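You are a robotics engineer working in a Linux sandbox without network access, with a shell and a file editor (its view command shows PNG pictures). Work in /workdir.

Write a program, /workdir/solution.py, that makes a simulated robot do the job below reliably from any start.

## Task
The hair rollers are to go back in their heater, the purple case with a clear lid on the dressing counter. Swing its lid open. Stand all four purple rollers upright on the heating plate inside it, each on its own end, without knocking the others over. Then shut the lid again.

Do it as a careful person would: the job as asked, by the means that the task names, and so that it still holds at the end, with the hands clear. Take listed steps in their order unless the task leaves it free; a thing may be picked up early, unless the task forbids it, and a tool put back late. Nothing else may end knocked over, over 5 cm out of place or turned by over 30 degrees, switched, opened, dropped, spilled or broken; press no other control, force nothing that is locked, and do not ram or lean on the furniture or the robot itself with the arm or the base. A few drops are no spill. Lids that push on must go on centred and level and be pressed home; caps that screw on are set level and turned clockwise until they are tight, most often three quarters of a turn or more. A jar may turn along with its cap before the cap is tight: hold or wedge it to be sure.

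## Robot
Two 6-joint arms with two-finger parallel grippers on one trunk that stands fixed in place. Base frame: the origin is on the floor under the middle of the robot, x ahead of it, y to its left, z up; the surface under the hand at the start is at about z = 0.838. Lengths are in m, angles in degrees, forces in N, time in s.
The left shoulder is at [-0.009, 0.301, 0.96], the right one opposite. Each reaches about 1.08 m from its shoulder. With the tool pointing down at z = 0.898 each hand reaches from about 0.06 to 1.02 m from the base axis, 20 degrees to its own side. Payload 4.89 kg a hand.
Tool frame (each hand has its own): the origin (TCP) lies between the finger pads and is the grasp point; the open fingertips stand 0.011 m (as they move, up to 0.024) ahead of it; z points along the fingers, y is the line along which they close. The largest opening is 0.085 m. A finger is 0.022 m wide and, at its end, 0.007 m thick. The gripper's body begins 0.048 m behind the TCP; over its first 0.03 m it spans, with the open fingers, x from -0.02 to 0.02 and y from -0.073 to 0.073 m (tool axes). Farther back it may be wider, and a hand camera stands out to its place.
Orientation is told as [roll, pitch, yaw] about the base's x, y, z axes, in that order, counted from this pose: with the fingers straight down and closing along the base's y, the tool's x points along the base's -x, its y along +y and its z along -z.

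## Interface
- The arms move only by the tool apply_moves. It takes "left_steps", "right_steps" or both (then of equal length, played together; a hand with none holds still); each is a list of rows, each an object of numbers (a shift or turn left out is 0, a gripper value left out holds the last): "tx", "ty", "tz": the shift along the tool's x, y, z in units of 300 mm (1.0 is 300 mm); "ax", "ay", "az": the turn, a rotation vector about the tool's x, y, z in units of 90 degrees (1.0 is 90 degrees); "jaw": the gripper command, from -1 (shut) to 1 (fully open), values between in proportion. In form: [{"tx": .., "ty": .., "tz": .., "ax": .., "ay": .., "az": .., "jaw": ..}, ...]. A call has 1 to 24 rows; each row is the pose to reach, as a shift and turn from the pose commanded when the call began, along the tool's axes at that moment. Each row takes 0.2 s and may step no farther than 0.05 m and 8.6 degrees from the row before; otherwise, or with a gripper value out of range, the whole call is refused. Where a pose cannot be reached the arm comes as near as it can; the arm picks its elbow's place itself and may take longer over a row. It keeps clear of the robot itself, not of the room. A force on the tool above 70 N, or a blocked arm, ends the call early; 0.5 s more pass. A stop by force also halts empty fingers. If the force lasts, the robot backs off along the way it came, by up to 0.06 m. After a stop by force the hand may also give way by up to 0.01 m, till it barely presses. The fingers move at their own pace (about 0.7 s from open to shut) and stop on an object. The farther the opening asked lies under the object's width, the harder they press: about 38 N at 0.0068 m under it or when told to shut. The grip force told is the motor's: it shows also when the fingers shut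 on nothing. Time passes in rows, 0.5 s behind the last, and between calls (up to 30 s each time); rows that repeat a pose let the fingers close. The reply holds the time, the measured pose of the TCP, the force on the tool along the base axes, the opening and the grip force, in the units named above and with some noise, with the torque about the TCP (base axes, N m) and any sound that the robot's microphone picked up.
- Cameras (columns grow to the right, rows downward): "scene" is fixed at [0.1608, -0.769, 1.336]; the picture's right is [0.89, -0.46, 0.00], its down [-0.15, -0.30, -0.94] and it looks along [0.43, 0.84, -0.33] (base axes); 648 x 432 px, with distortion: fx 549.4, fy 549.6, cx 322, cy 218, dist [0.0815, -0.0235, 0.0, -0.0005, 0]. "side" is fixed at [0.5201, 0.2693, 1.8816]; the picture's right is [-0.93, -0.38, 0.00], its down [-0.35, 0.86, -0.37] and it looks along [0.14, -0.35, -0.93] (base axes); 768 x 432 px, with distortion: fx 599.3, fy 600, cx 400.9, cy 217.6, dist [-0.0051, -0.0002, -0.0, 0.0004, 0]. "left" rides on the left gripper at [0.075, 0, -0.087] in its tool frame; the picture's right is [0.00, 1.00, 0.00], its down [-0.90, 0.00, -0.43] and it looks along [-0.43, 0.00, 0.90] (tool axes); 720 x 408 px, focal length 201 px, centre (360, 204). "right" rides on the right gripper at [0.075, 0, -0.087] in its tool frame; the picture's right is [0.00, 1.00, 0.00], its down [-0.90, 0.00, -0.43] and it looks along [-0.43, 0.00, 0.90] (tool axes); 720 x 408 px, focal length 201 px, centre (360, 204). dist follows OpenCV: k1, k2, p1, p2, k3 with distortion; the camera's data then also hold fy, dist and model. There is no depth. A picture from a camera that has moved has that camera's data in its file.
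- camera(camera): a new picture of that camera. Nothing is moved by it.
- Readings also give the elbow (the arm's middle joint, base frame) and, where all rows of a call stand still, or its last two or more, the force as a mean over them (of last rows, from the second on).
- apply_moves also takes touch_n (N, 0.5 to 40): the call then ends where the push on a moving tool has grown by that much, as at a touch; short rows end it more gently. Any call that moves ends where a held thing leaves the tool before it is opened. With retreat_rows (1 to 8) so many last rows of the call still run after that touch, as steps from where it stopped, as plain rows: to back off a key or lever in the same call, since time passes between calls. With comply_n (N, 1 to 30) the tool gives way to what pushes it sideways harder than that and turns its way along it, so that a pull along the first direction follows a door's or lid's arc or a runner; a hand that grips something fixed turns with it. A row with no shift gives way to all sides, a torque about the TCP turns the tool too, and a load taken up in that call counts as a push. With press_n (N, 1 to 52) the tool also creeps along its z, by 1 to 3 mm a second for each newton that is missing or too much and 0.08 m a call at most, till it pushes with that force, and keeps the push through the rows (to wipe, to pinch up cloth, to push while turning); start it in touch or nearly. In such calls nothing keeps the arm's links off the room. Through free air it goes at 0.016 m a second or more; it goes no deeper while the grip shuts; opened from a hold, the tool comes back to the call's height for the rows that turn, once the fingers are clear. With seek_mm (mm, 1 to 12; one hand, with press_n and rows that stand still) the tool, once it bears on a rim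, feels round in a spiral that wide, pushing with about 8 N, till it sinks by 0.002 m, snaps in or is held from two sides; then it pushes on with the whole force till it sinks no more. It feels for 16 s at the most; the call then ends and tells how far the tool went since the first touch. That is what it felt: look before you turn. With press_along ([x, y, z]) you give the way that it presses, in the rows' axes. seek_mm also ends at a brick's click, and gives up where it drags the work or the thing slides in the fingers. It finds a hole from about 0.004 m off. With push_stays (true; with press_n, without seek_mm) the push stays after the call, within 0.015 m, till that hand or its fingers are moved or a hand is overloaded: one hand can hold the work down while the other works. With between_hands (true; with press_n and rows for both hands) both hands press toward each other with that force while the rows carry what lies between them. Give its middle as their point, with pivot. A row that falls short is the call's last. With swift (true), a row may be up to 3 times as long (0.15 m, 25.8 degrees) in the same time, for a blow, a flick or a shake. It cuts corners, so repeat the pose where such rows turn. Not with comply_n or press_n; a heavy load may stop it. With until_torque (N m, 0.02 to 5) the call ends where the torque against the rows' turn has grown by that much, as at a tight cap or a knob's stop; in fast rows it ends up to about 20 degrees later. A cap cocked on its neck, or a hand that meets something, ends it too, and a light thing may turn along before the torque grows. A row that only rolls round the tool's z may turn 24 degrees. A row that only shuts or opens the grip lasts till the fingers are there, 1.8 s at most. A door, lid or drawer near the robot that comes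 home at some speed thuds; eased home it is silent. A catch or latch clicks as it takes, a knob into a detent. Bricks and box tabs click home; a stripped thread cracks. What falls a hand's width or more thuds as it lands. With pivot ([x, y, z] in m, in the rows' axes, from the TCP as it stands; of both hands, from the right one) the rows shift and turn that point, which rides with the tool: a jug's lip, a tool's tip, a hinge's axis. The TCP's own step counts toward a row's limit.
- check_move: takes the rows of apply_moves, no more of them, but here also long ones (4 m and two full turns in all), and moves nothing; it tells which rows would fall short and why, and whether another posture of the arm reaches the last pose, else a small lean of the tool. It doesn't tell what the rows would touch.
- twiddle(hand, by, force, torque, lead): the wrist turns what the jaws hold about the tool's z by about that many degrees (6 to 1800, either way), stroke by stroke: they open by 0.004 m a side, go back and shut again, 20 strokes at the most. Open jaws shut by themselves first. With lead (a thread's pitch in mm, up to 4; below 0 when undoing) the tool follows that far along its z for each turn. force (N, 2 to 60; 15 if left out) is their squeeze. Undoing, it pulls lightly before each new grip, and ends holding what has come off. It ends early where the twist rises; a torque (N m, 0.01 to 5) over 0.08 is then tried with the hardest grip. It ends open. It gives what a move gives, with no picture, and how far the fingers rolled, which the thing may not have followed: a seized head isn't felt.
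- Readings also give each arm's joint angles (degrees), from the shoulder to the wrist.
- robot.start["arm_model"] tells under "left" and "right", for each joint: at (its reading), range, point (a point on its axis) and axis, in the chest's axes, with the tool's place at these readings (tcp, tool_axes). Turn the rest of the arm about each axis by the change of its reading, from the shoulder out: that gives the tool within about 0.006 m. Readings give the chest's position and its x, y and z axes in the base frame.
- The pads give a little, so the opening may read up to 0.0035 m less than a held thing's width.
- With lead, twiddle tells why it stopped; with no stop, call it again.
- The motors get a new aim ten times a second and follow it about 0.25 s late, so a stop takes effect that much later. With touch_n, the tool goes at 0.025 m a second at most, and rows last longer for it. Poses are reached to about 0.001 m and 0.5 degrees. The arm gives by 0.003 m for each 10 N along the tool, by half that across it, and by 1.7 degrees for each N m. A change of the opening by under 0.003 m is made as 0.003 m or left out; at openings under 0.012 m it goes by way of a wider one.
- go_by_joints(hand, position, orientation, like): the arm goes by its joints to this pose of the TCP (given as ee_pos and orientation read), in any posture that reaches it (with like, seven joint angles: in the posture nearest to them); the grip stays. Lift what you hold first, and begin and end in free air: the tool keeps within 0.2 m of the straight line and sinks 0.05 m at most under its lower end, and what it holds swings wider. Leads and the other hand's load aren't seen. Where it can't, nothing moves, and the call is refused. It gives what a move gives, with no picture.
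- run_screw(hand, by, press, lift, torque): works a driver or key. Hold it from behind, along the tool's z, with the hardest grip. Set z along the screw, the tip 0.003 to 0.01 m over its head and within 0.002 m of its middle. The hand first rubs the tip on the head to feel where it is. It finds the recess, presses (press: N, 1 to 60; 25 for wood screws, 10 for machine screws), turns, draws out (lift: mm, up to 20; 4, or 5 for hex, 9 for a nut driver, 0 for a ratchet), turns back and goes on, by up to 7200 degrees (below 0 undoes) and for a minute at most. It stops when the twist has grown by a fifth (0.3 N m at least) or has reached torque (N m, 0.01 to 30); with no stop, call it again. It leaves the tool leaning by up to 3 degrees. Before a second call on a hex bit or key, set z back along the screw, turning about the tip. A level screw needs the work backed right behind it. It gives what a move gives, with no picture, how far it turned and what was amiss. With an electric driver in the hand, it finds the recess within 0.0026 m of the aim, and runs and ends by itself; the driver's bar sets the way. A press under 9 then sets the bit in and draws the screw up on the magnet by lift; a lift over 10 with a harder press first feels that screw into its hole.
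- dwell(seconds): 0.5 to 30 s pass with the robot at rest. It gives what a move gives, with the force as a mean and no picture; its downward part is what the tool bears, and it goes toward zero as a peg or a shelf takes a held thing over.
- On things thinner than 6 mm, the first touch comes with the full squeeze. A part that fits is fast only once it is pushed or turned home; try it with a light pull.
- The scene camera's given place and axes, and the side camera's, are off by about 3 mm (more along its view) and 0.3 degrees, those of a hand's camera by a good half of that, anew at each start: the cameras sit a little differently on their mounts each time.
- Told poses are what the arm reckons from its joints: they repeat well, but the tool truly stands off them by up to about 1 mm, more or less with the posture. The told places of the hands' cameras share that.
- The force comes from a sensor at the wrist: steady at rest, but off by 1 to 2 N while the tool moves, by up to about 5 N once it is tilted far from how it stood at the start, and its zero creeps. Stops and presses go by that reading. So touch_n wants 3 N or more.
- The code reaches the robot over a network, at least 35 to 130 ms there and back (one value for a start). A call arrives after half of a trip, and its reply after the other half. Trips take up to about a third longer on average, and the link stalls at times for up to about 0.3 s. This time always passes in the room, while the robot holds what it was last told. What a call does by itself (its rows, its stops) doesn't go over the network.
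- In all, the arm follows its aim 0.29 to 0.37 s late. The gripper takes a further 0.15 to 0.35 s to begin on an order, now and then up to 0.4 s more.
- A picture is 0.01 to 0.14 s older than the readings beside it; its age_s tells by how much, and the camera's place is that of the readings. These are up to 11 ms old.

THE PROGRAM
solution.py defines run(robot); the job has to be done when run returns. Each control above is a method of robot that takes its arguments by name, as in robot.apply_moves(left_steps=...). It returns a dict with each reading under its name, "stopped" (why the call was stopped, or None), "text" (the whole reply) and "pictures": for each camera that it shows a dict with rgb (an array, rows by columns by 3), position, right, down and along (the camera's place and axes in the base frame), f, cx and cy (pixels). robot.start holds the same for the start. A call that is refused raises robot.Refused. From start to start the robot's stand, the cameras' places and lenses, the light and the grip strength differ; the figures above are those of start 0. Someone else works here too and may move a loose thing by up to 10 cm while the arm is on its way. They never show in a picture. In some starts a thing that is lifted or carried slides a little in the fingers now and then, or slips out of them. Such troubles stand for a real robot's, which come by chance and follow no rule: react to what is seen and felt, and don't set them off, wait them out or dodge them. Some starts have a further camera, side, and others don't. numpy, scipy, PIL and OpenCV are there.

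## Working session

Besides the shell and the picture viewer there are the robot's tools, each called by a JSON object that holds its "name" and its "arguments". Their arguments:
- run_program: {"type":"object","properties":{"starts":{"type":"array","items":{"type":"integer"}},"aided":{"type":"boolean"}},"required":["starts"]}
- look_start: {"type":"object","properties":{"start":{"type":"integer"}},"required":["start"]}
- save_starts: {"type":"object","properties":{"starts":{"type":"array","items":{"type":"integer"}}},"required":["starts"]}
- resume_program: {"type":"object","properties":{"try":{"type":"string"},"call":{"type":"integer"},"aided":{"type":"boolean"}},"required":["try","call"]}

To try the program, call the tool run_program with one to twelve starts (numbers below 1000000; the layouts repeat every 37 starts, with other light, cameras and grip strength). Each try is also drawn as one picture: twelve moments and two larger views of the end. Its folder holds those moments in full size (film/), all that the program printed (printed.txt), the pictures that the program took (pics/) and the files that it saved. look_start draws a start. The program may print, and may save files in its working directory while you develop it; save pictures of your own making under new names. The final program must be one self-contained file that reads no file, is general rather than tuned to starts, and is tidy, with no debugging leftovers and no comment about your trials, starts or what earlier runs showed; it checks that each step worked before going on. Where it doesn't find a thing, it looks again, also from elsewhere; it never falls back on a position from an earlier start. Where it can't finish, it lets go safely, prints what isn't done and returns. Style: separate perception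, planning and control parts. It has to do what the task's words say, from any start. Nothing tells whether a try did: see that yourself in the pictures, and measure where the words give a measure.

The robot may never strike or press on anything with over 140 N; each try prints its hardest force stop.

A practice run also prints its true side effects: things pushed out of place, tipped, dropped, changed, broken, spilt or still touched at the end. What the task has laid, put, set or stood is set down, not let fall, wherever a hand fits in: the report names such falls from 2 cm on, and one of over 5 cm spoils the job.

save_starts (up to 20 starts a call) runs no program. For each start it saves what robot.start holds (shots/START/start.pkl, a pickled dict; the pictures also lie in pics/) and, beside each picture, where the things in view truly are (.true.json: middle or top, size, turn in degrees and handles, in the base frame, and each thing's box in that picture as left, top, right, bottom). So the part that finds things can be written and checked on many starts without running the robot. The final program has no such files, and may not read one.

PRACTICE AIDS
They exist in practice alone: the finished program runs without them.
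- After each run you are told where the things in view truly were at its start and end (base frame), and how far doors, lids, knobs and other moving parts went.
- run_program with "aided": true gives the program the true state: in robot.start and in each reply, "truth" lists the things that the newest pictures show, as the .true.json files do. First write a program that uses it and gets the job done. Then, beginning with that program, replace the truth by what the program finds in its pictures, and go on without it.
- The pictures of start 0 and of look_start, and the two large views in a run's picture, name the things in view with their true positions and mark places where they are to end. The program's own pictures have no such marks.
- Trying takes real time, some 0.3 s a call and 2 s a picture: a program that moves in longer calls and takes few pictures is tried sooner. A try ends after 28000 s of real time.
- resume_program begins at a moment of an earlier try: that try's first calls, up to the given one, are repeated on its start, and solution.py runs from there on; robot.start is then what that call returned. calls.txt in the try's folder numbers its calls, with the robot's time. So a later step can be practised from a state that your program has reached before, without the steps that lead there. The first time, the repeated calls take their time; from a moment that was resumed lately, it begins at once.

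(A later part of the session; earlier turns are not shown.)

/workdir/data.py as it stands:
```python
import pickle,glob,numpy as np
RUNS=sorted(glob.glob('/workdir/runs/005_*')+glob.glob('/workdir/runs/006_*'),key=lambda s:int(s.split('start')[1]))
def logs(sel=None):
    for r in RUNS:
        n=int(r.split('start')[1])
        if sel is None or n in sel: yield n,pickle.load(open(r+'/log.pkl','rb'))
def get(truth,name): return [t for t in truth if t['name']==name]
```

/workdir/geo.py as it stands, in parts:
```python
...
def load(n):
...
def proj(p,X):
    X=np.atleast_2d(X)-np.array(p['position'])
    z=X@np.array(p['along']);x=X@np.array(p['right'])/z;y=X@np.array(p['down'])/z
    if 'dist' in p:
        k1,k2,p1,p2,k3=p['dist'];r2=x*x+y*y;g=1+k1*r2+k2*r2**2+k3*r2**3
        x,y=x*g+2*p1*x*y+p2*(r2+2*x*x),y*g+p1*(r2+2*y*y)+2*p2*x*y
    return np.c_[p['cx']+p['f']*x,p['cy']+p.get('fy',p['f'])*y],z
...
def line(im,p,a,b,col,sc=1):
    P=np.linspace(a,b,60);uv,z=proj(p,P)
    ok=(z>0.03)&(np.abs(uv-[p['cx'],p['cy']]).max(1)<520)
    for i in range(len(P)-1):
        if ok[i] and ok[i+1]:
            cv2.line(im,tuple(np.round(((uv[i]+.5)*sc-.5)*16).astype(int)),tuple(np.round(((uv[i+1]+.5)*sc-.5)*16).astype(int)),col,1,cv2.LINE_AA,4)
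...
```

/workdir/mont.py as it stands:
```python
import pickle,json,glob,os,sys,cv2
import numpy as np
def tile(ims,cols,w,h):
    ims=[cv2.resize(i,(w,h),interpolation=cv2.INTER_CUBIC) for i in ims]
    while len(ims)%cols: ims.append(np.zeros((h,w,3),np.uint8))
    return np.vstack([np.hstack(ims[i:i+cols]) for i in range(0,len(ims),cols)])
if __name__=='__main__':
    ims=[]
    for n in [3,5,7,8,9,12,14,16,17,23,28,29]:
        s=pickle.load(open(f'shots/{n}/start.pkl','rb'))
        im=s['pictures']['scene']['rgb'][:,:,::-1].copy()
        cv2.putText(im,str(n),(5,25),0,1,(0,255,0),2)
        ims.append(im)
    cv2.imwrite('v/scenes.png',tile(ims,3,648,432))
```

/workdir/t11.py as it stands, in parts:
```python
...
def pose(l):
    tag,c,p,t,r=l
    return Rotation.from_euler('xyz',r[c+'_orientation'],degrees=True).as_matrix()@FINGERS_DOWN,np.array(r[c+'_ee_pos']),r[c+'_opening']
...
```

```bash
cd /workdir; cat > src/a_shapes.py <<'E'
"""Put the four hair rollers back into their heater: open the lid, stand them on the plate, shut the lid.

Lengths are in metres and angles in degrees, in the robot's base frame unless a name says otherwise.
The file has five parts: shapes, perception, planning, control and the job itself.
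"""
import itertools
from collections import namedtuple

import cv2
import numpy as np
from scipy import ndimage
from scipy.spatial.transform import Rotation

# =====================================================================================================
# Shapes: what the things and the hand look like
# =====================================================================================================

COUNTER_Z = 0.838
ROLLER_COUNT = 4
UP = np.array([0.0, 0.0, 1.0])
FINGERS_DOWN = np.diag([-1.0, 1.0, -1.0])
FULL_OPENING = 0.085
READY_OPENING = 0.06


def turn(axes, degrees):
    return Rotation.from_euler(axes, degrees, degrees=True).as_matrix()


def unit(vector):
    return vector / np.linalg.norm(vector)


def box(xs, ys, zs):
    return np.array(list(itertools.product(xs, ys, zs)), float)


def rounded_rectangle(half_x, half_y, radius, z):
    angles = np.radians(np.concatenate([start + np.linspace(0, 90, 7) for start in (0, 90, 180, 270)]))
    centres = np.repeat([(1, 1), (-1, 1), (-1, -1), (1, -1)], 7, axis=0) * [half_x - radius, half_y - radius]
    return np.c_[centres + radius * np.c_[np.cos(angles), np.sin(angles)], np.full(len(angles), z)]


class Pose(namedtuple("Pose", "position axes")):
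    """A frame: its origin and, as columns, its axes."""

    def to_world(self, points):
        return np.asarray(points) @ self.axes.T + self.position

    def to_local(self, points):
        return (np.asarray(points) - self.position) @ self.axes

    def shifted(self, shift):
        return Pose(self.position + shift, self.axes)


class Roller(namedtuple("Roller", "centre axis")):
    RADIUS, LENGTH = 0.015, 0.064

    @classmethod
    def standing(cls, x, y, floor):
        return cls(np.array([x, y, floor + cls.LENGTH / 2]), UP)

    @property
    def tilt(self):
        return np.degrees(np.arccos(min(abs(self.axis[2]), 1.0)))

    @property
    def frame(self):
        across = unit(np.cross(self.axis, UP if self.tilt > 45 else [1.0, 0.0, 0.0]))
        return Pose(self.centre, np.c_[across, np.cross(self.axis, across), self.axis])

    def rings(self, radius, heights, count=20):
        angles = np.linspace(0, 2 * np.pi, count, endpoint=False)
        return self.frame.to_world([(radius * np.cos(a), radius * np.sin(a), h) for h in heights for a in angles])

    def hull(self):
        return self.rings(self.RADIUS, (-self.LENGTH / 2, self.LENGTH / 2))


class Case(namedtuple("Case", "x y yaw lid")):
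    """The heater. Its frame stands on the counter under its middle, with x toward the hinge."""

    BODY = (0.069, 0.124, 0.03)
    WELL = (0.061, 0.108, 0.03)
    PLATE_Z, RIM_Z, LID_HEIGHT = 0.035, 0.076, 0.06
    HINGE = np.array([0.072, 0.0, RIM_Z])
    TAB_REACH, TAB_WIDTH = (0.142, 0.157), 0.04

    @property
    def frame(self):
        return Pose(np.array([self.x, self.y, COUNTER_Z]), turn("z", self.yaw))

    @property
    def lid_frame(self):
        return Pose(self.frame.to_world(self.HINGE), self.frame.axes @ turn("y", self.lid))

    def rim(self, outline, z=RIM_Z):
        return self.frame.to_world(rounded_rectangle(*outline, z))

    def body_hull(self):
        return np.vstack([self.rim(self.BODY), self.rim(self.BODY, 0.007)])

    def lid_hull(self):
        return self.lid_frame.to_world(np.vstack([rounded_rectangle(*self.BODY, z) - [self.HINGE[0], 0, 0]
                                                  for z in (0.0, self.LID_HEIGHT)]))

    def tab_hull(self):
        half = self.TAB_WIDTH / 2
        return self.lid_frame.to_world(box(np.negative(self.TAB_REACH), (-half, half), (0.002, 0.006)))

    def outside(self, outline, points):
        """How far the points lie outside that outline, seen from above (negative inside)."""
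        half_x, half_y, radius = outline
        excess = np.abs(self.frame.to_local(points)[..., :2]) - [half_x - radius, half_y - radius]
        return np.linalg.norm(np.maximum(excess, 0), axis=-1) + np.minimum(excess.max(-1), 0) - radius

    def holds(self, roller):
        return self.outside(self.BODY, roller.centre) < 0

    def floor_at(self, points):
        return COUNTER_Z + self.PLATE_Z * (self.outside(self.BODY, points) < 0)


def tip_reach(opening):
    """How far the fingertips stand ahead of the TCP; the fingers swing on parallel links."""
    link = 0.05715
    return 0.024 - link * (0.9957 - np.sqrt(1 - (opening / 2 / link - 0.0924) ** 2))


def finger_hulls(opening):
    """The parts of the gripper that its own camera sees, in the tool frame."""
    tip, half = tip_reach(opening), opening / 2
    pad = np.vstack([box((-0.011, 0.011), (half, half + 0.008), (tip, tip - 0.038)),
                     box((-0.011, 0.011), (half + 0.015,), (tip - 0.018, tip - 0.038))])
    links = np.vstack([box((-0.012, 0.015), (half + 0.002, half + 0.024), (tip - 0.037,)),
                       box((-0.02, 0.02), (0.005 + 0.35 * half, 0.046 + 0.6 * half), (-0.062, -0.085))])
    palm = box((-0.03, 0.034), (-0.035, 0.035), (-0.062, -0.085))
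    return [palm, pad, links, pad * [1, -1, 1], links * [1, -1, 1]]


E
cat > src/b_perception.py <<'E'
# =====================================================================================================
# Perception: shapes are fitted to the purple parts of the hand cameras' pictures
# =====================================================================================================

PURPLE = 0.09
WALL, RIM, WELL, TAB, ROLLER, GLASS = 1, 2, 3, 4, 5, 8

Match = namedtuple("Match", "thing quality")


def purpleness(rgb):
    """About 0.2 on the rollers and the case, about 0 on grey, pink or blue things, in any light."""
    image = cv2.GaussianBlur(rgb.astype(np.float32), (0, 0), 0.8)
    sample = image[::4, ::4].reshape(-1, 3)
    lit = sample[(sample.mean(1) > 60) & (sample.max(1) < 245)]
    if len(lit) > 100:
        image *= np.median(lit.mean(1, keepdims=True) / np.maximum(lit, 1), axis=0)
    red, green, blue = cv2.split(image)
    scale = (red + green + blue) / 3 + 20
    off_hue = np.maximum(np.abs((red - blue) / scale + 0.03) - 0.11, 0)
    return np.clip(((red + blue) / 2 - green) / scale - 2 * off_hue, 0, 0.22)


class View:
    """A hand camera's picture, with the pose and the opening of that hand."""

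    def __init__(self, picture, tool, opening):
        self.tool, self.opening = tool, opening
        self.camera = Pose(np.array(picture["position"]),
                           np.array([picture[name] for name in ("right", "down", "along")]).T)
        self.focal, self.middle = picture["f"], np.array([picture["cx"], picture["cy"]]) - 0.5
        self.grey = cv2.GaussianBlur(picture["rgb"].astype(np.float32).mean(2), (0, 0), 0.8)
        self.purple = purpleness(picture["rgb"])
        self.clear = ~self.cover([tool.to_world(hull) for hull in finger_hulls(opening)], grow=4)

    def project(self, points):
        local = self.camera.to_local(points)
        return self.middle + self.focal * local[..., :2] / np.maximum(local[..., 2:], 0.005)

    def sample(self, image, points):
        pixels = self.project(points)
        return ndimage.map_coordinates(image, [pixels[..., 1], pixels[..., 0]], order=1)

    def outline(self, hull):
        return cv2.convexHull(np.clip(self.project(hull), -4000, 4000).astype(np.float32))[:, 0]

    def cover(self, hulls, grow=0):
        mask = np.zeros(self.purple.shape, np.uint8)
        for hull in hulls:
            if self.camera.to_local(hull)[:, 2].max() > 0.005:
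                cv2.fillConvexPoly(mask, np.round(self.outline(hull)).astype(np.int32), 1)
        return cv2.dilate(mask, cv2.getStructuringElement(cv2.MORPH_ELLIPSE, (2 * grow + 1,) * 2)) > 0

    def usable(self, case=None, rollers=()):
        """The pixels that neither the fingers nor these purple things take up."""
        taken = self.cover([roller.hull() for roller in rollers], grow=2)
        if case:
            taken |= self.cover([case.body_hull()], grow=3) & ~ndimage.binary_erosion(
                self.cover([case.rim(case.WELL)]), iterations=3, border_value=1)
            taken |= self.cover([case.tab_hull()], grow=3)
        return self.clear & ~taken


class CameraMount:
    """Learns, from the outline of the finger pads, how far a hand camera sits off its told place."""

    OFFSETS = box(*[np.arange(-0.007, 0.0071, 0.001)] * 3)

    def __init__(self):
        self.contrast, self.pictures = np.zeros(len(self.OFFSETS)), 0

    def correct(self, view):
        if abs(view.opening - READY_OPENING) < 0.002 and self.pictures < 8:
            self.learn(view)
        if self.pictures:
            weights = np.exp(3 * (self.contrast - self.contrast.max()) / self.pictures)
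            view.camera = view.camera.shifted(view.tool.axes @ (weights @ self.OFFSETS) / weights.sum())

    def learn(self, view):
        tip, half = tip_reach(view.opening) - 0.0005, view.opening / 2
        edges = [(box(np.linspace(-0.009, 0.009, 12), [half], [tip]), (0, -1, 0)),
                 (box([-0.011], [half], tip - np.linspace(0.003, 0.033, 12)), (-1, -1, 0)),
                 (box([0.011], half + np.linspace(0.0003, 0.0025, 3), [tip]), (0, 0, 1))]
        steps = []
        for (points, outward), side in itertools.product(edges, (1, -1)):
            beside, on_pad = (view.sample(view.grey, view.tool.to_world(
                (points + np.multiply(outward, gap)) * [1, side, 1] - self.OFFSETS[:, None]))
                for gap in (0.0006, -0.0006))
            steps.append(beside - on_pad)
        steps = np.hstack(steps)
        contrast = (steps / np.sqrt(np.abs(steps) + 10)).mean(1)
        if contrast.max() > 3.5:
            self.contrast += contrast
            self.pictures += 1


class Patch:
    """The part of a view around a thing, in which the thing is drawn and compared with the picture."""

    FINE = 3

    def __init__(self, view, usable, layers, margin=12):
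        pixels = np.vstack([view.project(hull) for label, hull in layers if label != GLASS])
        self.view = view
        self.low, high = (np.clip(corner, 0, usable.shape[::-1]).astype(int)
                          for corner in (pixels.min(0) - margin, pixels.max(0) + margin))
        window = np.s_[self.low[1]:high[1], self.low[0]:high[0]]
        self.purple, self.weight = view.purple[window], usable[window].astype(np.float32)

    def labels(self, layers):
        canvas = np.zeros(np.multiply(self.purple.shape, self.FINE), np.uint8)
        for label, hull in layers:
            corners = np.round(((self.view.outline(hull) - self.low + 0.5) * self.FINE - 0.5) * 16).astype(np.int32)
            if label == GLASS:
                canvas |= cv2.fillConvexPoly(np.zeros_like(canvas), corners, GLASS, shift=4)
            else:
                cv2.fillConvexPoly(canvas, corners, label, shift=4)
        return canvas

    def soften(self, image, blur):
        return cv2.GaussianBlur(image * self.weight, (0, 0), blur).ravel()

    def draw(self, labels, levels, blur):
        image = cv2.resize(levels[labels], self.purple.shape[::-1], interpolation=cv2.INTER_AREA)
        return self.soften(cv2.GaussianBlur(image, (0, 0), 1.0), blur)

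    def explain(self, layers, blur):
        """The purpleness of each layer that suits the picture best, and what is left unexplained."""
        labels, seen = self.labels(layers), self.soften(self.purple, blur)
        present = np.flatnonzero(np.bincount(labels[::2, ::2].ravel()))
        areas = np.array([self.draw(labels, row, blur) for row in np.eye(16, dtype=np.float32)[present]])
        levels = np.zeros(16, np.float32)
        levels[present] = np.linalg.solve(areas @ areas.T + 0.5 * np.eye(len(present)), areas @ seen)
        return levels, seen - levels[present] @ areas


def fit_shape(sights, layers_of, guess, steps, blurs=(4, 3, 2, 1.5, 1, 1), stiffness=0.02):
    """Gauss-Newton fit of a drawn shape to (view, usable pixels) pairs; gives its parameters and how well it fits."""
    guess, steps = np.array(guess, float), np.array(steps, float)
    patches = [Patch(view, usable, layers_of(guess)) for view, usable in sights]
    patches = [patch for patch in patches if patch.weight.sum() > 100]
    values = guess
    for blur in blurs:
        normal, pull = stiffness ** 2 * np.eye(len(guess)), stiffness ** 2 * (guess - values) / steps
        trials = [(layers_of(values + step), layers_of(values - step)) for step in np.diag(steps)]
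        for patch in patches:
            levels, rest = patch.explain(layers_of(values), blur)
            slopes = np.array([patch.draw(patch.labels(more), levels, blur) - patch.draw(patch.labels(less), levels, blur)
                               for more, less in trials]) / 2
            trusted = slopes / (1 + (rest / 0.06) ** 2)
            normal, pull = normal + trusted @ slopes.T, pull + trusted @ rest
        values = values + steps * np.clip(np.linalg.solve(normal, pull), -8, 8)
    misfit = spread = 1e-6
    for patch in patches:
        misfit += np.sum(patch.explain(layers_of(values), 1.0)[1] ** 2)
        spread += np.sum(patch.soften(patch.purple - np.average(patch.purple, weights=patch.weight), 1.0) ** 2)
    return values, 1 - misfit / spread


def case_layers(case):
    return [(WALL, case.body_hull()), (RIM, case.rim(case.BODY)), (WELL, case.rim(case.WELL)),
            (GLASS, case.lid_hull()), (TAB, case.tab_hull())]


def find_case(views, near, reach, rollers=()):
    """The case within reach of where it is thought to be, or None. The lid's angle is taken as given."""
    front = -Case.BODY[0]
    purple = np.vstack([box([front], np.linspace(-0.09, 0.09, 7), (0.025, 0.045, 0.065)),
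                        rounded_rectangle(0.065, 0.116, 0.03, Case.RIM_Z)[::2],
                        box(np.linspace(-0.03, 0.03, 4), (-0.116, 0.116), [Case.RIM_Z])])
    plain = np.vstack([box([front - 0.02], np.linspace(-0.09, 0.09, 7), [0.0]),
                       box(np.linspace(-0.06, 0.06, 5), (-0.15, 0.15), [Case.RIM_Z]),
                       box((-0.03, 0.0, 0.03), np.linspace(-0.08, 0.08, 4), [Case.RIM_Z])])
    sights = [(view, view.usable(rollers=rollers)) for view in views]
    votes = [(view, cv2.GaussianBlur((np.minimum(view.purple, 0.15) - 0.03) * usable, (0, 0), 2).astype(np.float32))
             for view, usable in sights]
    spread = np.arange(-reach, reach + 0.001, 0.01)
    places = box(near.x + spread, near.y + spread, [COUNTER_Z])
    best_score, best = 0.0, None
    for yaw in near.yaw + np.arange(-30, 31, 7.5):
        score = sum(sign * view.sample(vote, places[:, None] + points @ turn("z", yaw).T).mean(1)
                    for view, vote in votes for sign, points in ((1, purple), (-1, plain)))
        if score.max() > best_score:
            best_score, best = score.max(), (*places[score.argmax(), :2], yaw)
    if best_score < 0.035 * len(views):
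        return None
    values, quality = fit_shape(sights, lambda v: case_layers(Case(*v, near.lid)), best, (0.001, 0.001, 0.5))
    return Match(Case(*values, near.lid), quality) if quality > 0.5 else None


def find_lid(views, case):
    """The case with its lid at the angle at which the tab shows, or None."""
    reach = np.linspace(*case.TAB_REACH, 5)[1:-1]
    on_tab, beside = box(-reach, np.linspace(-0.016, 0.016, 5), [0.004]), box(-reach, (-0.03, -0.026, 0.026, 0.03), [0.004])

    def contrast(angle):
        frame = case._replace(lid=angle).lid_frame
        return sum(view.sample(view.purple * view.clear, frame.to_world(on_tab)).mean()
                   - view.sample(view.purple * view.clear, frame.to_world(beside)).mean() for view in views)

    best = max(np.arange(0.0, 108.0), key=contrast)
    if contrast(best) < 0.05:
        return None
    return case._replace(lid=best)


def fit_roller(sights, guess, standing):
    """Refines a roller: where it stands, or else its whole pose."""
    frame = guess.frame

    def roller_of(values):
        if standing:
            return Roller(guess.centre + [*values, 0.0], UP)
        return Roller(guess.centre + values[:3], unit(frame.axes @ [*values[3:], 1.0]))

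    steps = [0.001] * 2 if standing else [0.001] * 3 + [0.04] * 2
    values, quality = fit_shape(sights, lambda v: [(ROLLER, roller_of(v).hull())], np.zeros(len(steps)), steps)
    return Match(roller_of(values), quality)


E
cat > pl.py <<'E'
import numpy as np,time
exec(open('/workdir/src/a_shapes.py').read()+open('/workdir/src/b_perception.py').read())
from data import *
from mont import tile
np.set_printoptions(suppress=True,linewidth=200,precision=2)
def mkview(l,mount=None):
    tag,c,p,t,r=l
    v=View(p,Pose(np.array(r[c+'_ee_pos']),turn('xyz',r[c+'_orientation'])@FINGERS_DOWN),r[c+'_opening']);v.rgb=p['rgb']
    if mount: mount.correct(v)
    return v
def mount_for(log):
    m=CameraMount()
    for l in log:
        if l[1]==log[0][1] and l[0] in('tabfar','tabnear','above'): mkview(l,m)
    return m
def case_truth(l):
    t=l[3];lid=get(t,'heated roller set lid')[0];c=get(t,'heated roller set')[0]
    return Case(c['centre'][0],c['centre'][1],c['yaw']+90,lid['now'])
def pick(log,t,k=0): return [l for l in log if l[0]==t and l[1]==log[0][1]][k]
def overlay(v,L,crop=(0,0,720,408),sc=1,gamma=0.7):
    x0,y0,x1,y1=crop
    im=cv2.resize((255*(v.rgb[y0:y1,x0:x1,::-1]/255.)**gamma).astype(np.uint8),None,fx=sc,fy=sc,interpolation=cv2.INTER_CUBIC)
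    for lab,h in L:
        cv2.polylines(im,[np.round(((v.outline(h)-[x0,y0]+.5)*sc-.5)*16).astype(np.int32)],True,[(255,255,0),(0,255,0),(0,255,255),(0,128,255),(0,0,255),(0,255,0),0,0,(255,128,0)][lab],1,cv2.LINE_AA,4)
    return im
E
cat > t12.py <<'E'
from pl import *
out={}
for n,log in logs():
    m=mount_for(log);row=[]
    for name,tags in [('survey',[('survey',0)]),('top',[('tabtop',0)]),('far',[('tabfar',0)]),('top+far',[('tabtop',0),('tabfar',0)]),('near',[('tabnear',0)]),('well',[('well',0)]),('well4',[('well',1)]),('carry',[('carry',1)])]:
        ls=[pick(log,*t) for t in tags];tr=case_truth(ls[0] if name not in('carry',) else pick(log,'well'));vs=[mkview(l,m) for l in ls]
        t0=time.time();r=find_case(vs,tr._replace(x=tr.x+0.043,y=tr.y-0.056,yaw=4),0.12)
        e=np.r_[(np.array(r.thing)-tr)[:3]*[1000,1000,1],r.quality] if r else np.full(4,np.nan)
        out.setdefault(name,[]).append(np.r_[e,time.time()-t0])
    for name,tags in [('L-top',[('tabtop',0)]),('L-open',[('opened',0)]),('L-opentab',[('opentab',0)]),('L-end',[('end',0)])]:
        ls=[pick(log,*t) for t in tags];tr=case_truth(ls[0] if name in('L-top','L-end') else pick(log,'well',int(name!='L-open')));vs=[mkview(l,m) for l in ls]
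        r=find_lid(vs,tr);out.setdefault(name,[]).append([r.lid-tr.lid if r else np.nan])
for k,v in out.items(): print(k,'mean',np.nanmean(v,0),'sd',np.nanstd(v,0),'min',np.nanmin(v,0),'max',np.nanmax(v,0),'nan',np.isnan(v)[:,0].sum())
E
python3 t12.py
```

```text
survey mean [ 2.51 -0.87  0.2   0.8   0.11] sd [0.75 0.91 0.49 0.07 0.01] min [ 1.42 -2.81 -0.58  0.65  0.09] max [3.86 0.63 1.24 0.86 0.12] nan 0
top mean [ 0.69 -0.67 -0.18  0.73  0.15] sd [0.71 0.63 0.25 0.02 0.01] min [-0.34 -1.83 -0.6   0.69  0.11] max [2.31 0.14 0.21 0.76 0.17] nan 0
far mean [ 2.58 -1.02  0.4   0.84  0.13] sd [3.5  1.21 1.01 0.06 0.01] min [-1.81 -4.42 -2.37  0.67  0.1 ] max [13.4   0.21  1.6   0.88  0.14] nan 0
top+far mean [ 1.58 -0.61  0.27  0.8   0.27] sd [1.12 0.6  0.24 0.07 0.03] min [-0.61 -1.82 -0.08  0.63  0.22] max [4.19 0.16 0.67 0.85 0.34] nan 0
near mean [ 2.89 -0.66 -0.94  0.8   0.16] sd [3.08 1.54 3.16 0.07 0.02] min [-0.2  -3.32 -9.85  0.62  0.13] max [10.06  2.81  1.25  0.85  0.19] nan 0
well mean [ 0.1  -0.25  0.2   0.84  0.24] sd [0.88 0.65 0.26 0.03 0.02] min [-1.81 -1.54 -0.37  0.78  0.21] max [1.55 0.58 0.55 0.87 0.27] nan 0
well4 mean [ nan  nan  nan  nan 0.24] sd [ nan  nan  nan  nan 0.02] min [nan nan nan nan 0.2] max [ nan  nan  nan  nan 0.27] nan 12
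carry mean [ 0.38 -1.17  0.03  0.62  0.76] sd [0.23 0.9  0.26 0.02 0.15] min [-0.09 -2.86 -0.51  0.57  0.61] max [0.76 0.03 0.35 0.67 1.18] nan 0
L-top mean [1.58] sd [0.76] min [0.] max [3.] nan 0
L-open mean [2.48] sd [3.59] min [-3.4] max [8.3] nan 0
L-opentab mean [0.32] sd [1.78] min [-3.6] max [2.5] nan 0
L-end mean [3.33] sd [0.98] min [1.6] max [5.] nan 0/workdir/t12.py:13: RuntimeWarning: Mean of empty slice
  for k,v in out.items(): print(k,'mean',np.nanmean(v,0),'sd',np.nanstd(v,0),'min',np.nanmin(v,0),'max',np.nanmax(v,0),'nan',np.isnan(v)[:,0].sum())
numpy/lib/_nanfunctions_impl.py:2015: RuntimeWarning: Degrees of freedom <= 0 for slice.
  var = nanvar(a, axis=axis, dtype=dtype, out=out, ddof=ddof,
/workdir/t12.py:13: RuntimeWarning: All-NaN axis encountered
  for k,v in out.items(): print(k,'mean',np.nanmean(v,0),'sd',np.nanstd(v,0),'min',np.nanmin(v,0),'max',np.nanmax(v,0),'nan',np.isnan(v)[:,0].sum())
```

```bash
cd /workdir; cat > t13.py <<'E'
from pl import *
ims=[]
for n,log in logs():
    m=mount_for(log)
    l=pick(log,'tabfar');tr=case_truth(l);v=mkview(l,m)
    r=find_case([v],tr._replace(x=tr.x+0.043,y=tr.y-0.056,yaw=4),0.12)
    r2=fit_shape([(v,v.clear)],lambda p:case_layers(Case(*p,0)),tr[:3],(0.001,0.001,0.5),blurs=(1.5,)*8)
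    e=(np.array(r.thing)-tr)[:3]*[1000,1000,1];print(n,e,(r2[0]-tr[:3])*[1000,1000,1],r.quality,r2[1])
    if n in(6,8,11):
        ims.append(overlay(v,case_layers(tr),(220,115,520,265),3));v.rgb=cv2.applyColorMap((v.purple*1100).astype(np.uint8),cv2.COLORMAP_TURBO)[:,:,::-1]
        ims.append(overlay(v,case_layers(tr),(220,115,520,265),3,1))
cv2.imwrite('v/c.png',tile(ims,2,900,450))
E
python3 t13.py
```

```text
1 [ 0.92 -0.41  1.44] [ 1.22 -0.49  1.33] 0.8771625 0.8639555
2 [ 1.17 -0.55  0.33] [ 1.49 -0.64  0.39] 0.85593116 0.8423171
3 [ 2.48 -0.71  1.31] [ 2.88 -0.79  1.19] 0.86701 0.8526512
4 [ 2.62 -1.23  1.  ] [ 3.29 -1.33  0.65] 0.85313874 0.8387953
6 [2.9  0.21 0.05] [ 3.22  0.09 -0.12] 0.8668005 0.8531972
7 [1.28 0.08 0.8 ] [1.62 0.05 0.43] 0.8801334 0.8686298
8 [ 3.24 -1.09  1.6 ] [ 3.96 -1.26  1.  ] 0.7195101 0.6828697
9 [-1.81 -2.1   0.41] [-1.22 -1.94  0.8 ] 0.86465263 0.8515858
10 [ 1.52 -0.45  0.43] [ 1.71 -0.5   0.32] 0.85966694 0.8442127
11 [13.4  -4.42 -2.37] [10.85 -1.93  0.23] 0.6725013 0.6537875
12 [ 1.25 -0.07  0.25] [ 1.82 -0.13 -0.14] 0.85666674 0.84484464
13 [ 2.   -1.46 -0.4 ] [ 2.51 -1.55  0.74] 0.85592383 0.8347104
```

View /workdir/v/c.png

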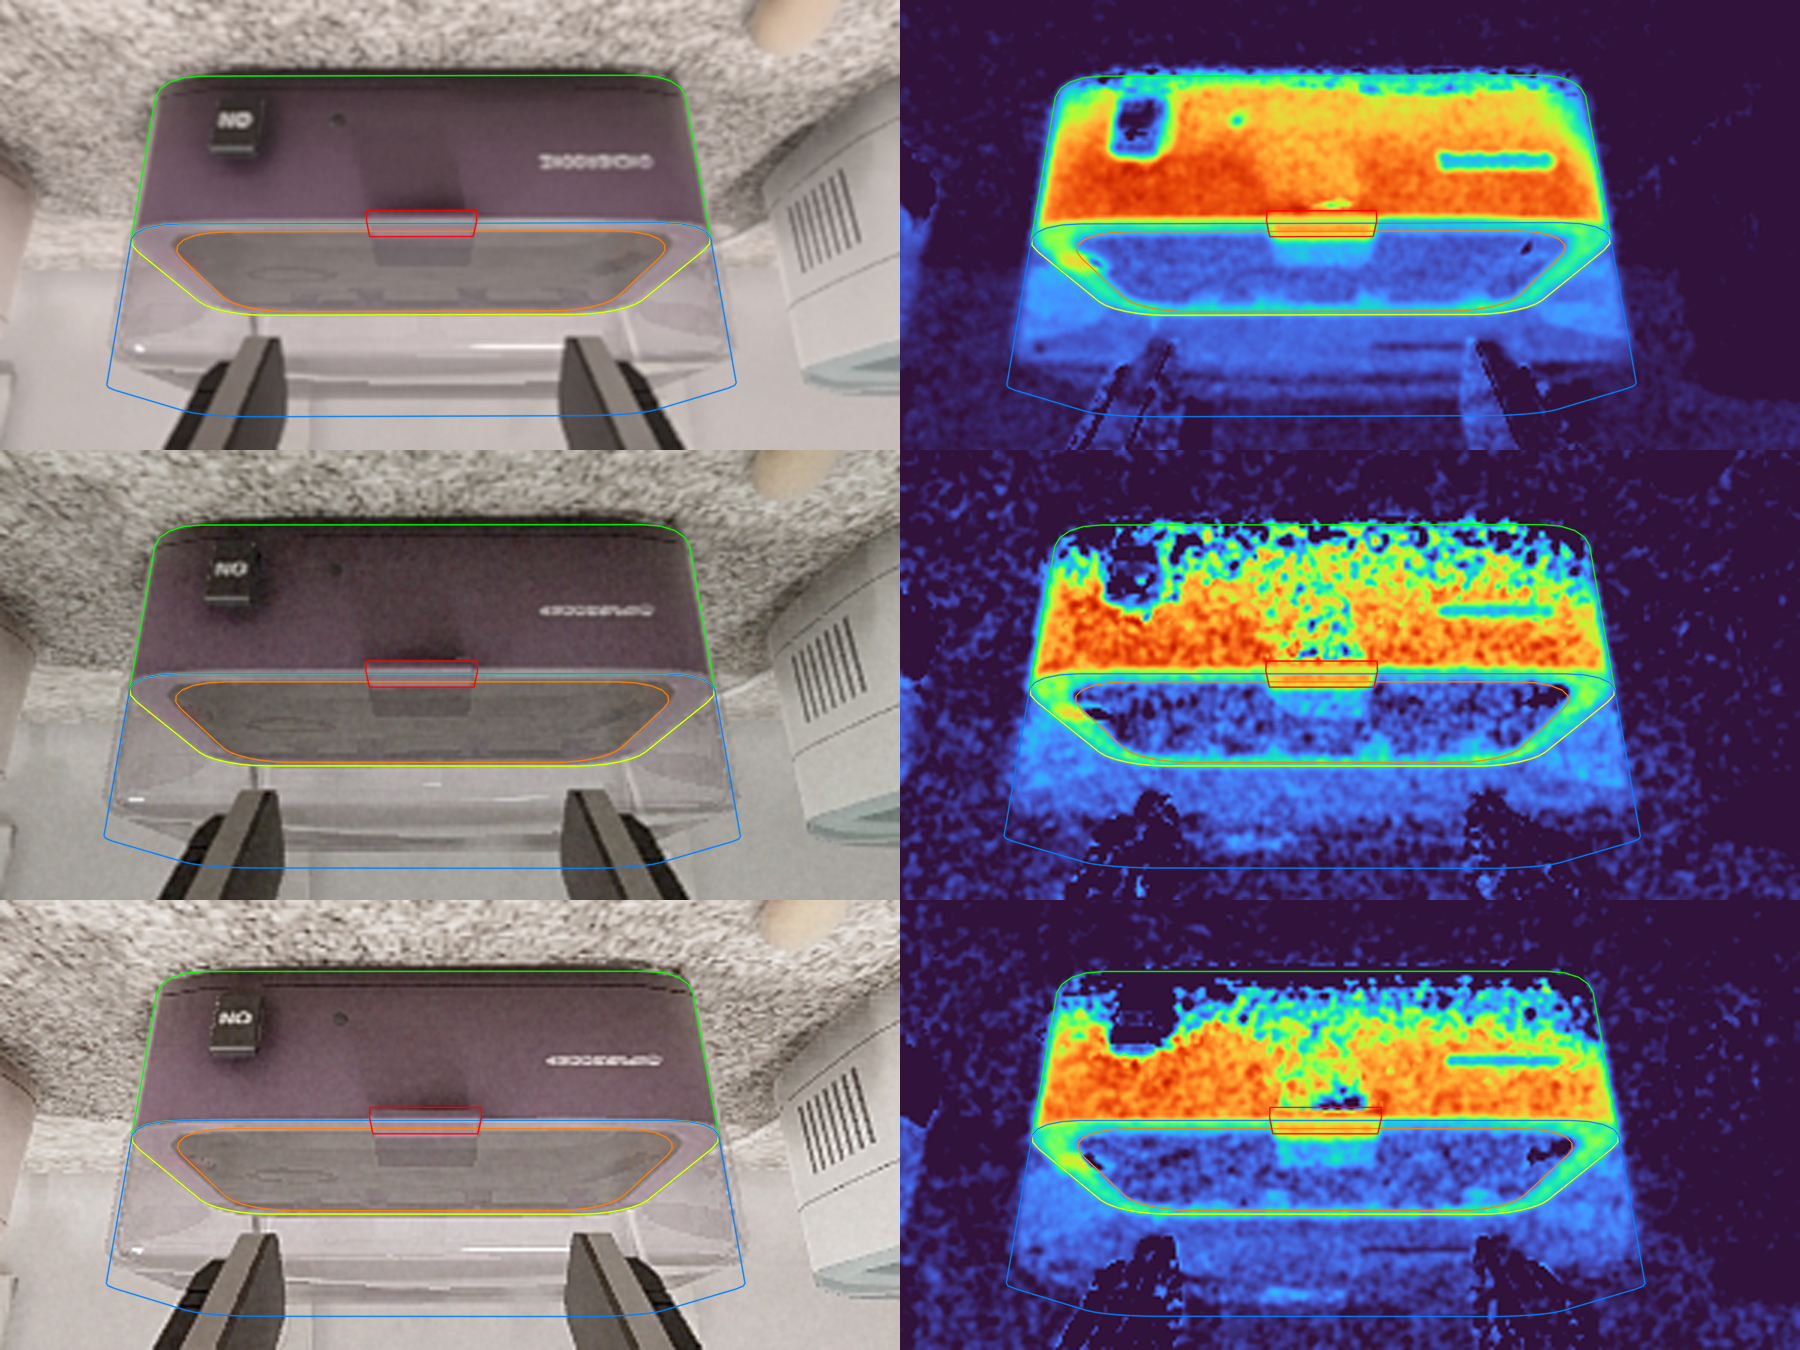

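```bash
cd /workdir; cat > t14.py <<'E'
from pl import *
import geo
def chan(rgb):
    image = cv2.GaussianBlur(rgb.astype(np.float32), (0, 0), 0.8)
    sample = image[::4, ::4].reshape(-1, 3)
    lit = sample[(sample.mean(1) > 60) & (sample.max(1) < 245)]
    image *= np.median(lit.mean(1, keepdims=True) / np.maximum(lit, 1), axis=0)
    return image
import matplotlib; matplotlib.use('Agg'); import matplotlib.pyplot as plt
fig,ax=plt.subplots(1,3,figsize=(18,7))
def add(p,X,col):
    im=chan(p['rgb']);uv=np.round(geo.proj(p,X)[0]).astype(int);ok=(uv>=0).all(1)&(uv<[720,408]).all(1);c=im[uv[ok,1],uv[ok,0]]
    l=c.mean(1);m=((c[:,0]+c[:,2])/2-c[:,1]);k=m/(l+20)>0.07
    ax[0].plot(l[k],(c[:,0]-c[:,2])[k],col+'.',ms=2);ax[1].plot(m[k],(c[:,0]-c[:,2])[k],col+'.',ms=2);ax[2].plot(l[k],(m/(l+20))[k],col+'.',ms=2)
rng=np.random.default_rng(0)
for n in range(37):
    s=geo.load(n)
    for c in('left','right'):
        p=s['pictures'][c]
        add(p,np.repeat(s['rollers'],8,0)+rng.uniform(-1,1,(32,3))*[.008,.008,.025],'b')
        add(p,s['off']+[0.695,-0.236,0.848]+rng.uniform(-1,1,(30,3))*[.012,.012,0],'r')
for n,log in logs():
    for t in('tabfar','tabnear'):
        l=pick(log,t);add(l[2],case_truth(l).frame.to_world([-0.07,0,0.04]+rng.uniform(-1,1,(150,3))*[0,.1,.03]),'g')
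    for t in('pre','placed','well'):
        l=pick(log,t,-1);C=np.array([t['centre'] for t in get(l[3],'heated roller')]);add(l[2],np.repeat(C,20,0)+rng.uniform(-1,1,(20*len(C),3))*[.008,.008,.025],'c')
plt.tight_layout();plt.savefig('v/c.png',dpi=90)
E
python3 t14.py
```

```text
Traceback (most recent call last):
  File "/workdir/t14.py", line 9, in <module>
    import matplotlib; matplotlib.use('Agg'); import matplotlib.pyplot as plt
    ^^^^^^^^^^^^^^^^^
ModuleNotFoundError: No module named 'matplotlib'
```

View /workdir/v/c.png

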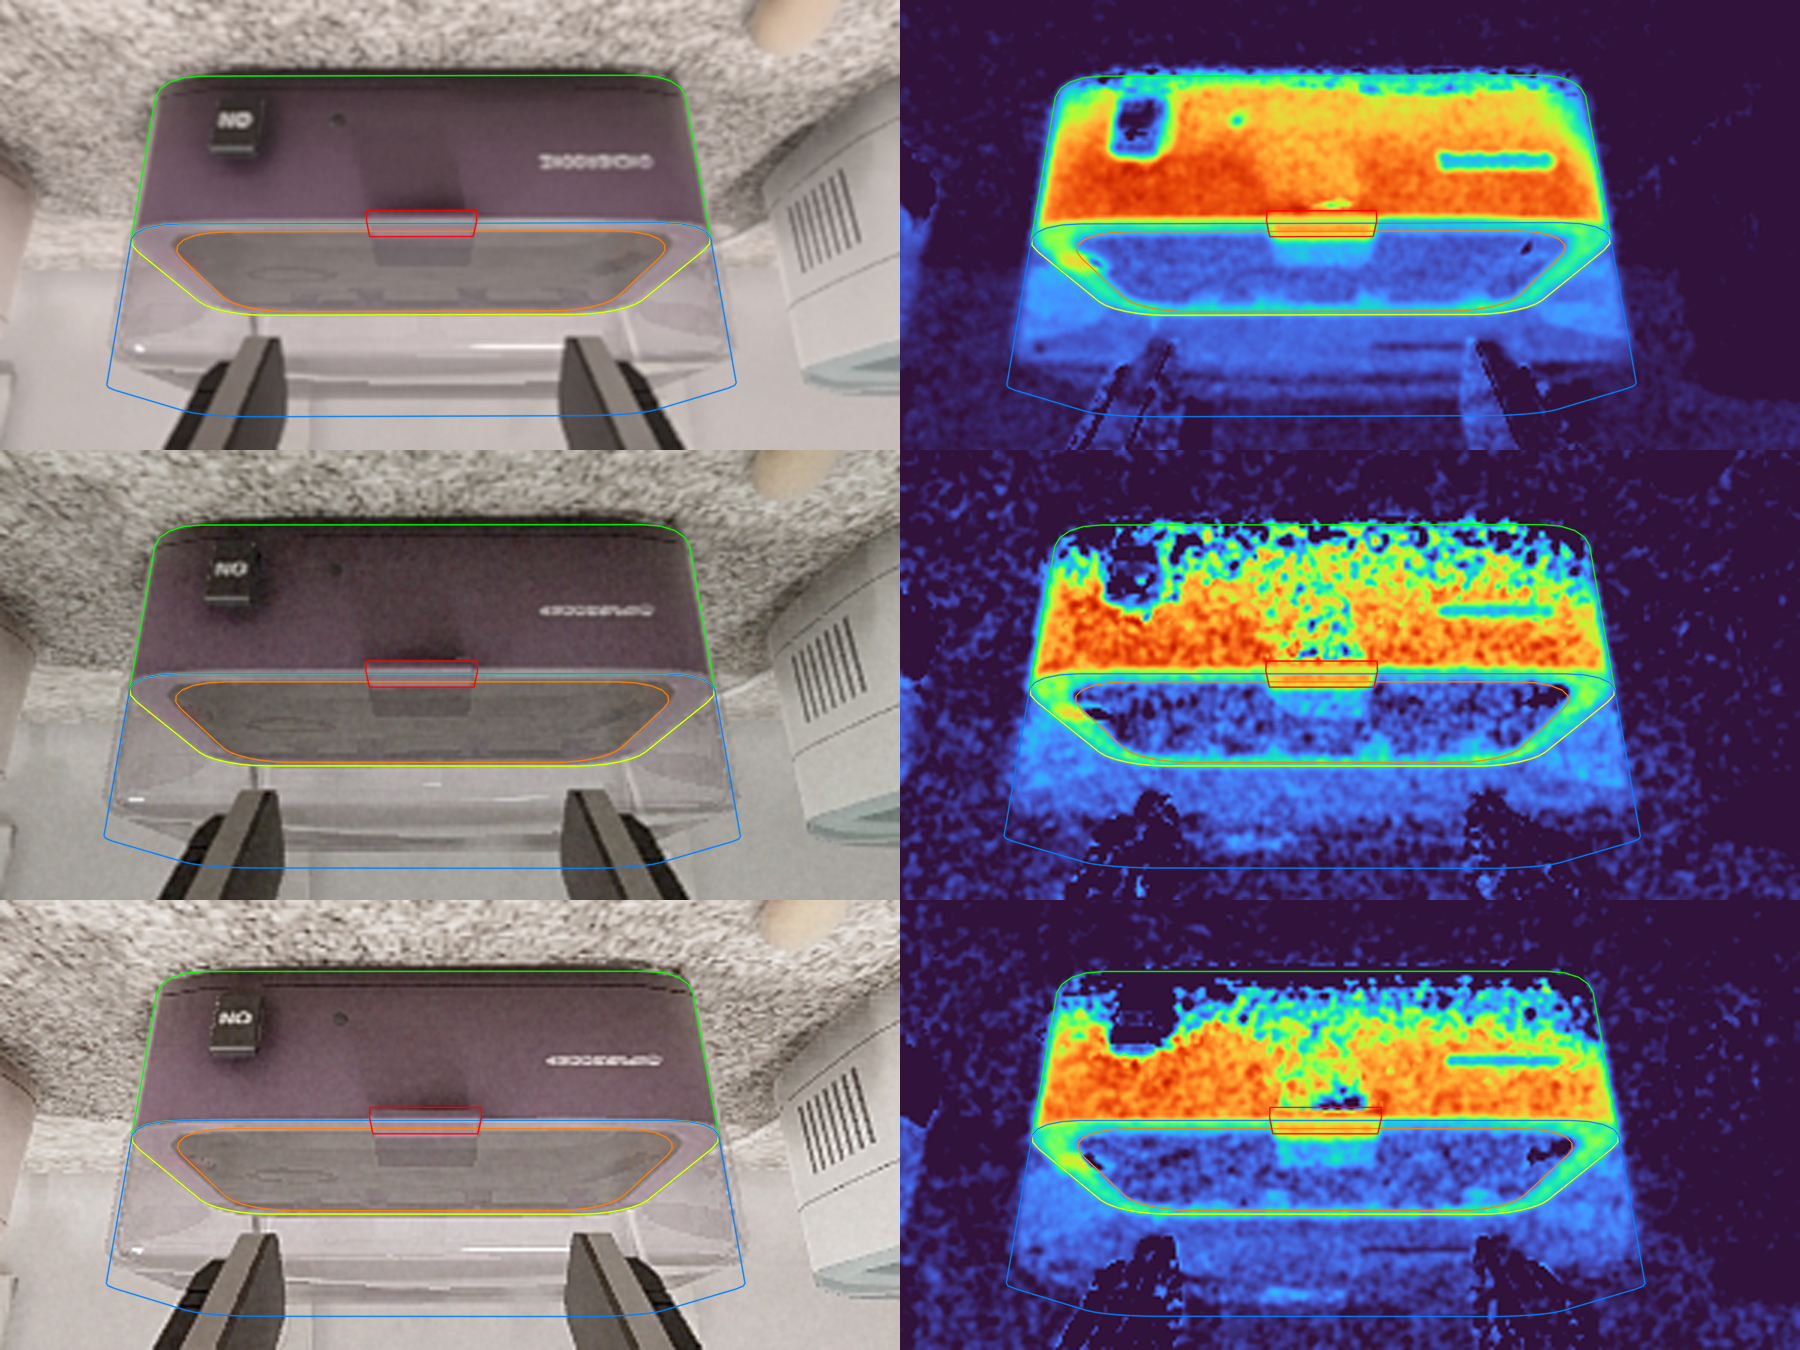

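```bash
cd /workdir; python3 - <<'E'
s=open('t14.py').read()
s=s.replace("import matplotlib; matplotlib.use('Agg'); import matplotlib.pyplot as plt\nfig,ax=plt.subplots(1,3,figsize=(18,7))",'''
class Ax:
    def __init__(s,xr,yr,gx,gy):
        s.im=np.full((500,500,3),255,np.uint8);s.xr,s.yr=xr,yr
        for x in np.arange(xr[0],xr[1],gx): cv2.line(s.im,s.p(x,yr[0]),s.p(x,yr[1]),(200,)*3);cv2.putText(s.im,f'{x:g}',s.p(x,yr[0]),0,.4,(0,0,0))
        for y in np.arange(yr[0],yr[1],gy): cv2.line(s.im,s.p(xr[0],y),s.p(xr[1],y),(200,)*3);cv2.putText(s.im,f'{y:.3g}',s.p(xr[0],y),0,.4,(0,0,0))
    def p(s,x,y): return int((x-s.xr[0])/(s.xr[1]-s.xr[0])*499),int(499-(y-s.yr[0])/(s.yr[1]-s.yr[0])*499)
    def plot(s,X,Y,c,ms):
        for x,y in zip(X,Y): cv2.circle(s.im,s.p(x,y),1,dict(b=(255,0,0),r=(0,0,255),g=(0,160,0),c=(200,200,0))[c[0]],-1)
ax=[Ax((0,250),(-40,80),50,20),Ax((0,70),(-40,80),10,20),Ax((0,250),(0,.4),50,.05)]''').replace("plt.tight_layout();plt.savefig('v/c.png',dpi=90)","cv2.imwrite('v/c.png',np.hstack([a.im for a in ax]))")
open('t14.py','w').write(s)
E
python3 t14.py
```

```text
(no output)
```

View /workdir/v/c.png

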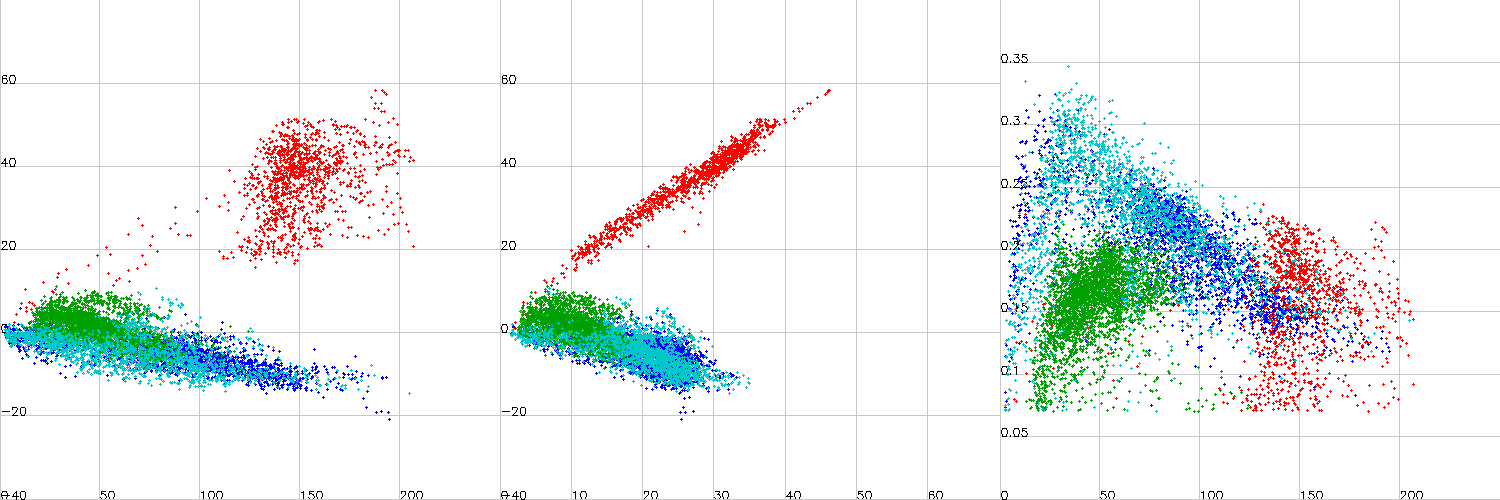

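```bash
cd /workdir; python3 - <<'E'
s=open('src/b_perception.py').read()
s=s.replace('''    scale = (red + green + blue) / 3 + 20
    off_hue = np.maximum(np.abs((red - blue) / scale + 0.03) - 0.11, 0)
    return np.clip(((red + blue) / 2 - green) / scale - 2 * off_hue, 0, 0.22)''','''    off_hue = np.maximum(np.abs(red - blue + 5) - 15, 0)
    return np.clip(((red + blue) / 2 - green - 1.5 * off_hue) / (11 * np.sqrt((red + green + blue) / 3 + 8)), 0, 0.22)''')
s=s.replace("WALL, RIM, WELL, TAB, ROLLER, GLASS = 1, 2, 3, 4, 5, 8","FOOT, WALL, RIM, WELL, INSIDE, TAB, ROLLER, GLASS = range(1, 9)")
s=s.replace('''    return [(WALL, case.body_hull()), (RIM, case.rim(case.BODY)), (WELL, case.rim(case.WELL)),
            (GLASS, case.lid_hull()), (TAB, case.tab_hull())]''','''    return [(FOOT, case.body_hull(0.003)), (WALL, case.body_hull(0.016)), (WALL, case.body_hull(0.035)), (RIM, case.rim(case.BODY)), (WELL, case.rim(case.WELL)),
            (GLASS, case.lid_hull()), (TAB, case.tab_hull())]''').replace("(WALL, case.body_hull(0.016)), (WALL, case.body_hull(0.035))","(INSIDE, case.body_hull(0.016)), (WALL, case.body_hull(0.035))")
open('src/b_perception.py','w').write(s)
s=open('src/a_shapes.py').read()
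s=s.replace('''    def body_hull(self):
        return np.vstack([self.rim(self.BODY), self.rim(self.BODY, 0.007)])''','''    def body_hull(self, bottom=0.0):
        return np.vstack([self.rim(self.BODY), self.rim(self.BODY, bottom)])''')
open('src/a_shapes.py','w').write(s)
s=open('pl.py').read()
s=s.replace("[(255,255,0),(0,255,0),(0,255,255),(0,128,255),(0,0,255),(0,255,0),0,0,(255,128,0)][lab]","[(255,255,0),(0,255,0),(0,255,0),(0,255,255),(0,128,255),(0,255,0),(0,0,255),(0,255,0),(255,128,0)][lab]")
open('pl.py','w').write(s)
E
python3 t12.py 2>/dev/null
cat > t15.py <<'E'
from pl import *
def cal(tags,names):
    out=[]
    base=dict(hx=Case.BODY[0],hy=Case.BODY[1],r=Case.BODY[2],ix=Case.WELL[0],iy=Case.WELL[1],ir=Case.WELL[2],root=Case.TAB_REACH[0],tip=Case.TAB_REACH[1],tw=Case.TAB_WIDTH,lh=Case.LID_HEIGHT)
    for n,log in logs():
        m=mount_for(log);ls=[pick(log,t) for t in tags];tr=case_truth(ls[0]);vs=[mkview(l,m) for l in ls]
        def model(p):
            d={**base,**dict(zip(names,p))}
            class C(Case):
                BODY=(d['hx'],d['hy'],d['r']);WELL=(d['ix'],d['iy'],d['ir']);TAB_REACH=(d['root'],d['tip']);TAB_WIDTH=d['tw'];LID_HEIGHT=d['lh']
            return case_layers(C(*tr))
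        x,q=fit_shape([(v,v.clear) for v in vs],model,[base[k] for k in names],[0.001]*len(names));out.append(np.r_[x*1000,q])
    print(tags,names,np.mean(out,0),np.std(out,0))
cal(['well'],['hx','hy','r','ix','iy','ir'])
cal(['tabtop'],['hx','hy','ix','iy','root','tip','tw','lh'])
cal(['tabfar'],['hx','hy','ix','iy','tw','lh'])
cal(['well','opened'],['root','tip','tw','lh'])
E
python3 t15.py
```

```text
survey mean [-0.47 -0.72  0.3   0.9   0.11] sd [1.08 0.76 0.38 0.01 0.01] min [-2.19 -2.43 -0.36  0.88  0.09] max [1.55 0.57 1.2  0.92 0.13] nan 0
top mean [-0.26 -0.57 -0.    0.8   0.16] sd [0.64 0.65 0.22 0.01 0.02] min [-1.19 -1.84 -0.36  0.78  0.13] max [1.2  0.2  0.36 0.82 0.2 ] nan 0
far mean [ 0.78 -0.72  0.92  0.9   0.14] sd [0.82 0.63 0.43 0.01 0.02] min [-0.14 -2.03  0.45  0.89  0.12] max [2.62 0.1  1.86 0.91 0.16] nan 0
top+far mean [ 0.13 -0.6   0.29  0.87  0.28] sd [0.68 0.61 0.21 0.01 0.02] min [-0.75 -1.91 -0.08  0.86  0.24] max [1.76 0.08 0.6  0.88 0.31] nan 0
near mean [ 1.63 -0.87  1.03  0.88  0.18] sd [0.62 0.87 0.63 0.01 0.02] min [ 0.81 -2.27  0.21  0.86  0.15] max [2.54 0.4  2.31 0.89 0.2 ] nan 0
well mean [ 0.97 -0.27  0.22  0.86  0.25] sd [1.5  0.7  0.31 0.04 0.04] min [-1.86 -1.77 -0.33  0.77  0.2 ] max [2.85 0.52 0.69 0.91 0.34] nan 0
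well4 mean [ nan  nan  nan  nan 0.24] sd [ nan  nan  nan  nan 0.03] min [ nan  nan  nan  nan 0.19] max [nan nan nan nan 0.3] nan 12
carry mean [ 0.57 -1.3   0.09  0.64  0.69] sd [0.34 0.89 0.24 0.03 0.11] min [-0.27 -2.9  -0.42  0.57  0.52] max [ 1.   -0.1   0.42  0.68  0.82] nan 0
L-top mean [1.5] sd [0.76] min [0.] max [3.] nan 0
L-open mean [2.65] sd [3.22] min [-2.4] max [7.4] nan 0
L-opentab mean [1.65] sd [2.96] min [-2.6] max [7.7] nan 0
L-end mean [3.08] sd [0.93] min [1.6] max [5.] nan 0
['well'] ['hx', 'hy', 'r', 'ix', 'iy', 'ir'] [ 66.22 124.02  28.59  61.65 108.01  30.7    0.92] [0.67 0.56 2.11 0.35 0.44 0.48 0.01]
['tabtop'] ['hx', 'hy', 'ix', 'iy', 'root', 'tip', 'tw', 'lh'] [ 67.61 122.    67.51 108.67 141.96 156.73  39.66  47.93   0.84] [0.54 0.53 1.4  0.56 0.78 0.55 0.66 0.62 0.02]
['tabfar'] ['hx', 'hy', 'ix', 'iy', 'tw', 'lh'] [ 68.39 123.09  62.96 107.58  38.71  60.09   0.89] [1.07 0.53 1.6  1.14 0.54 0.28 0.01]
['well', 'opened'] ['root', 'tip', 'tw', 'lh'] [141.8  157.2   38.84  59.96   0.89] [0.55 0.65 0.25 0.42 0.02]
```

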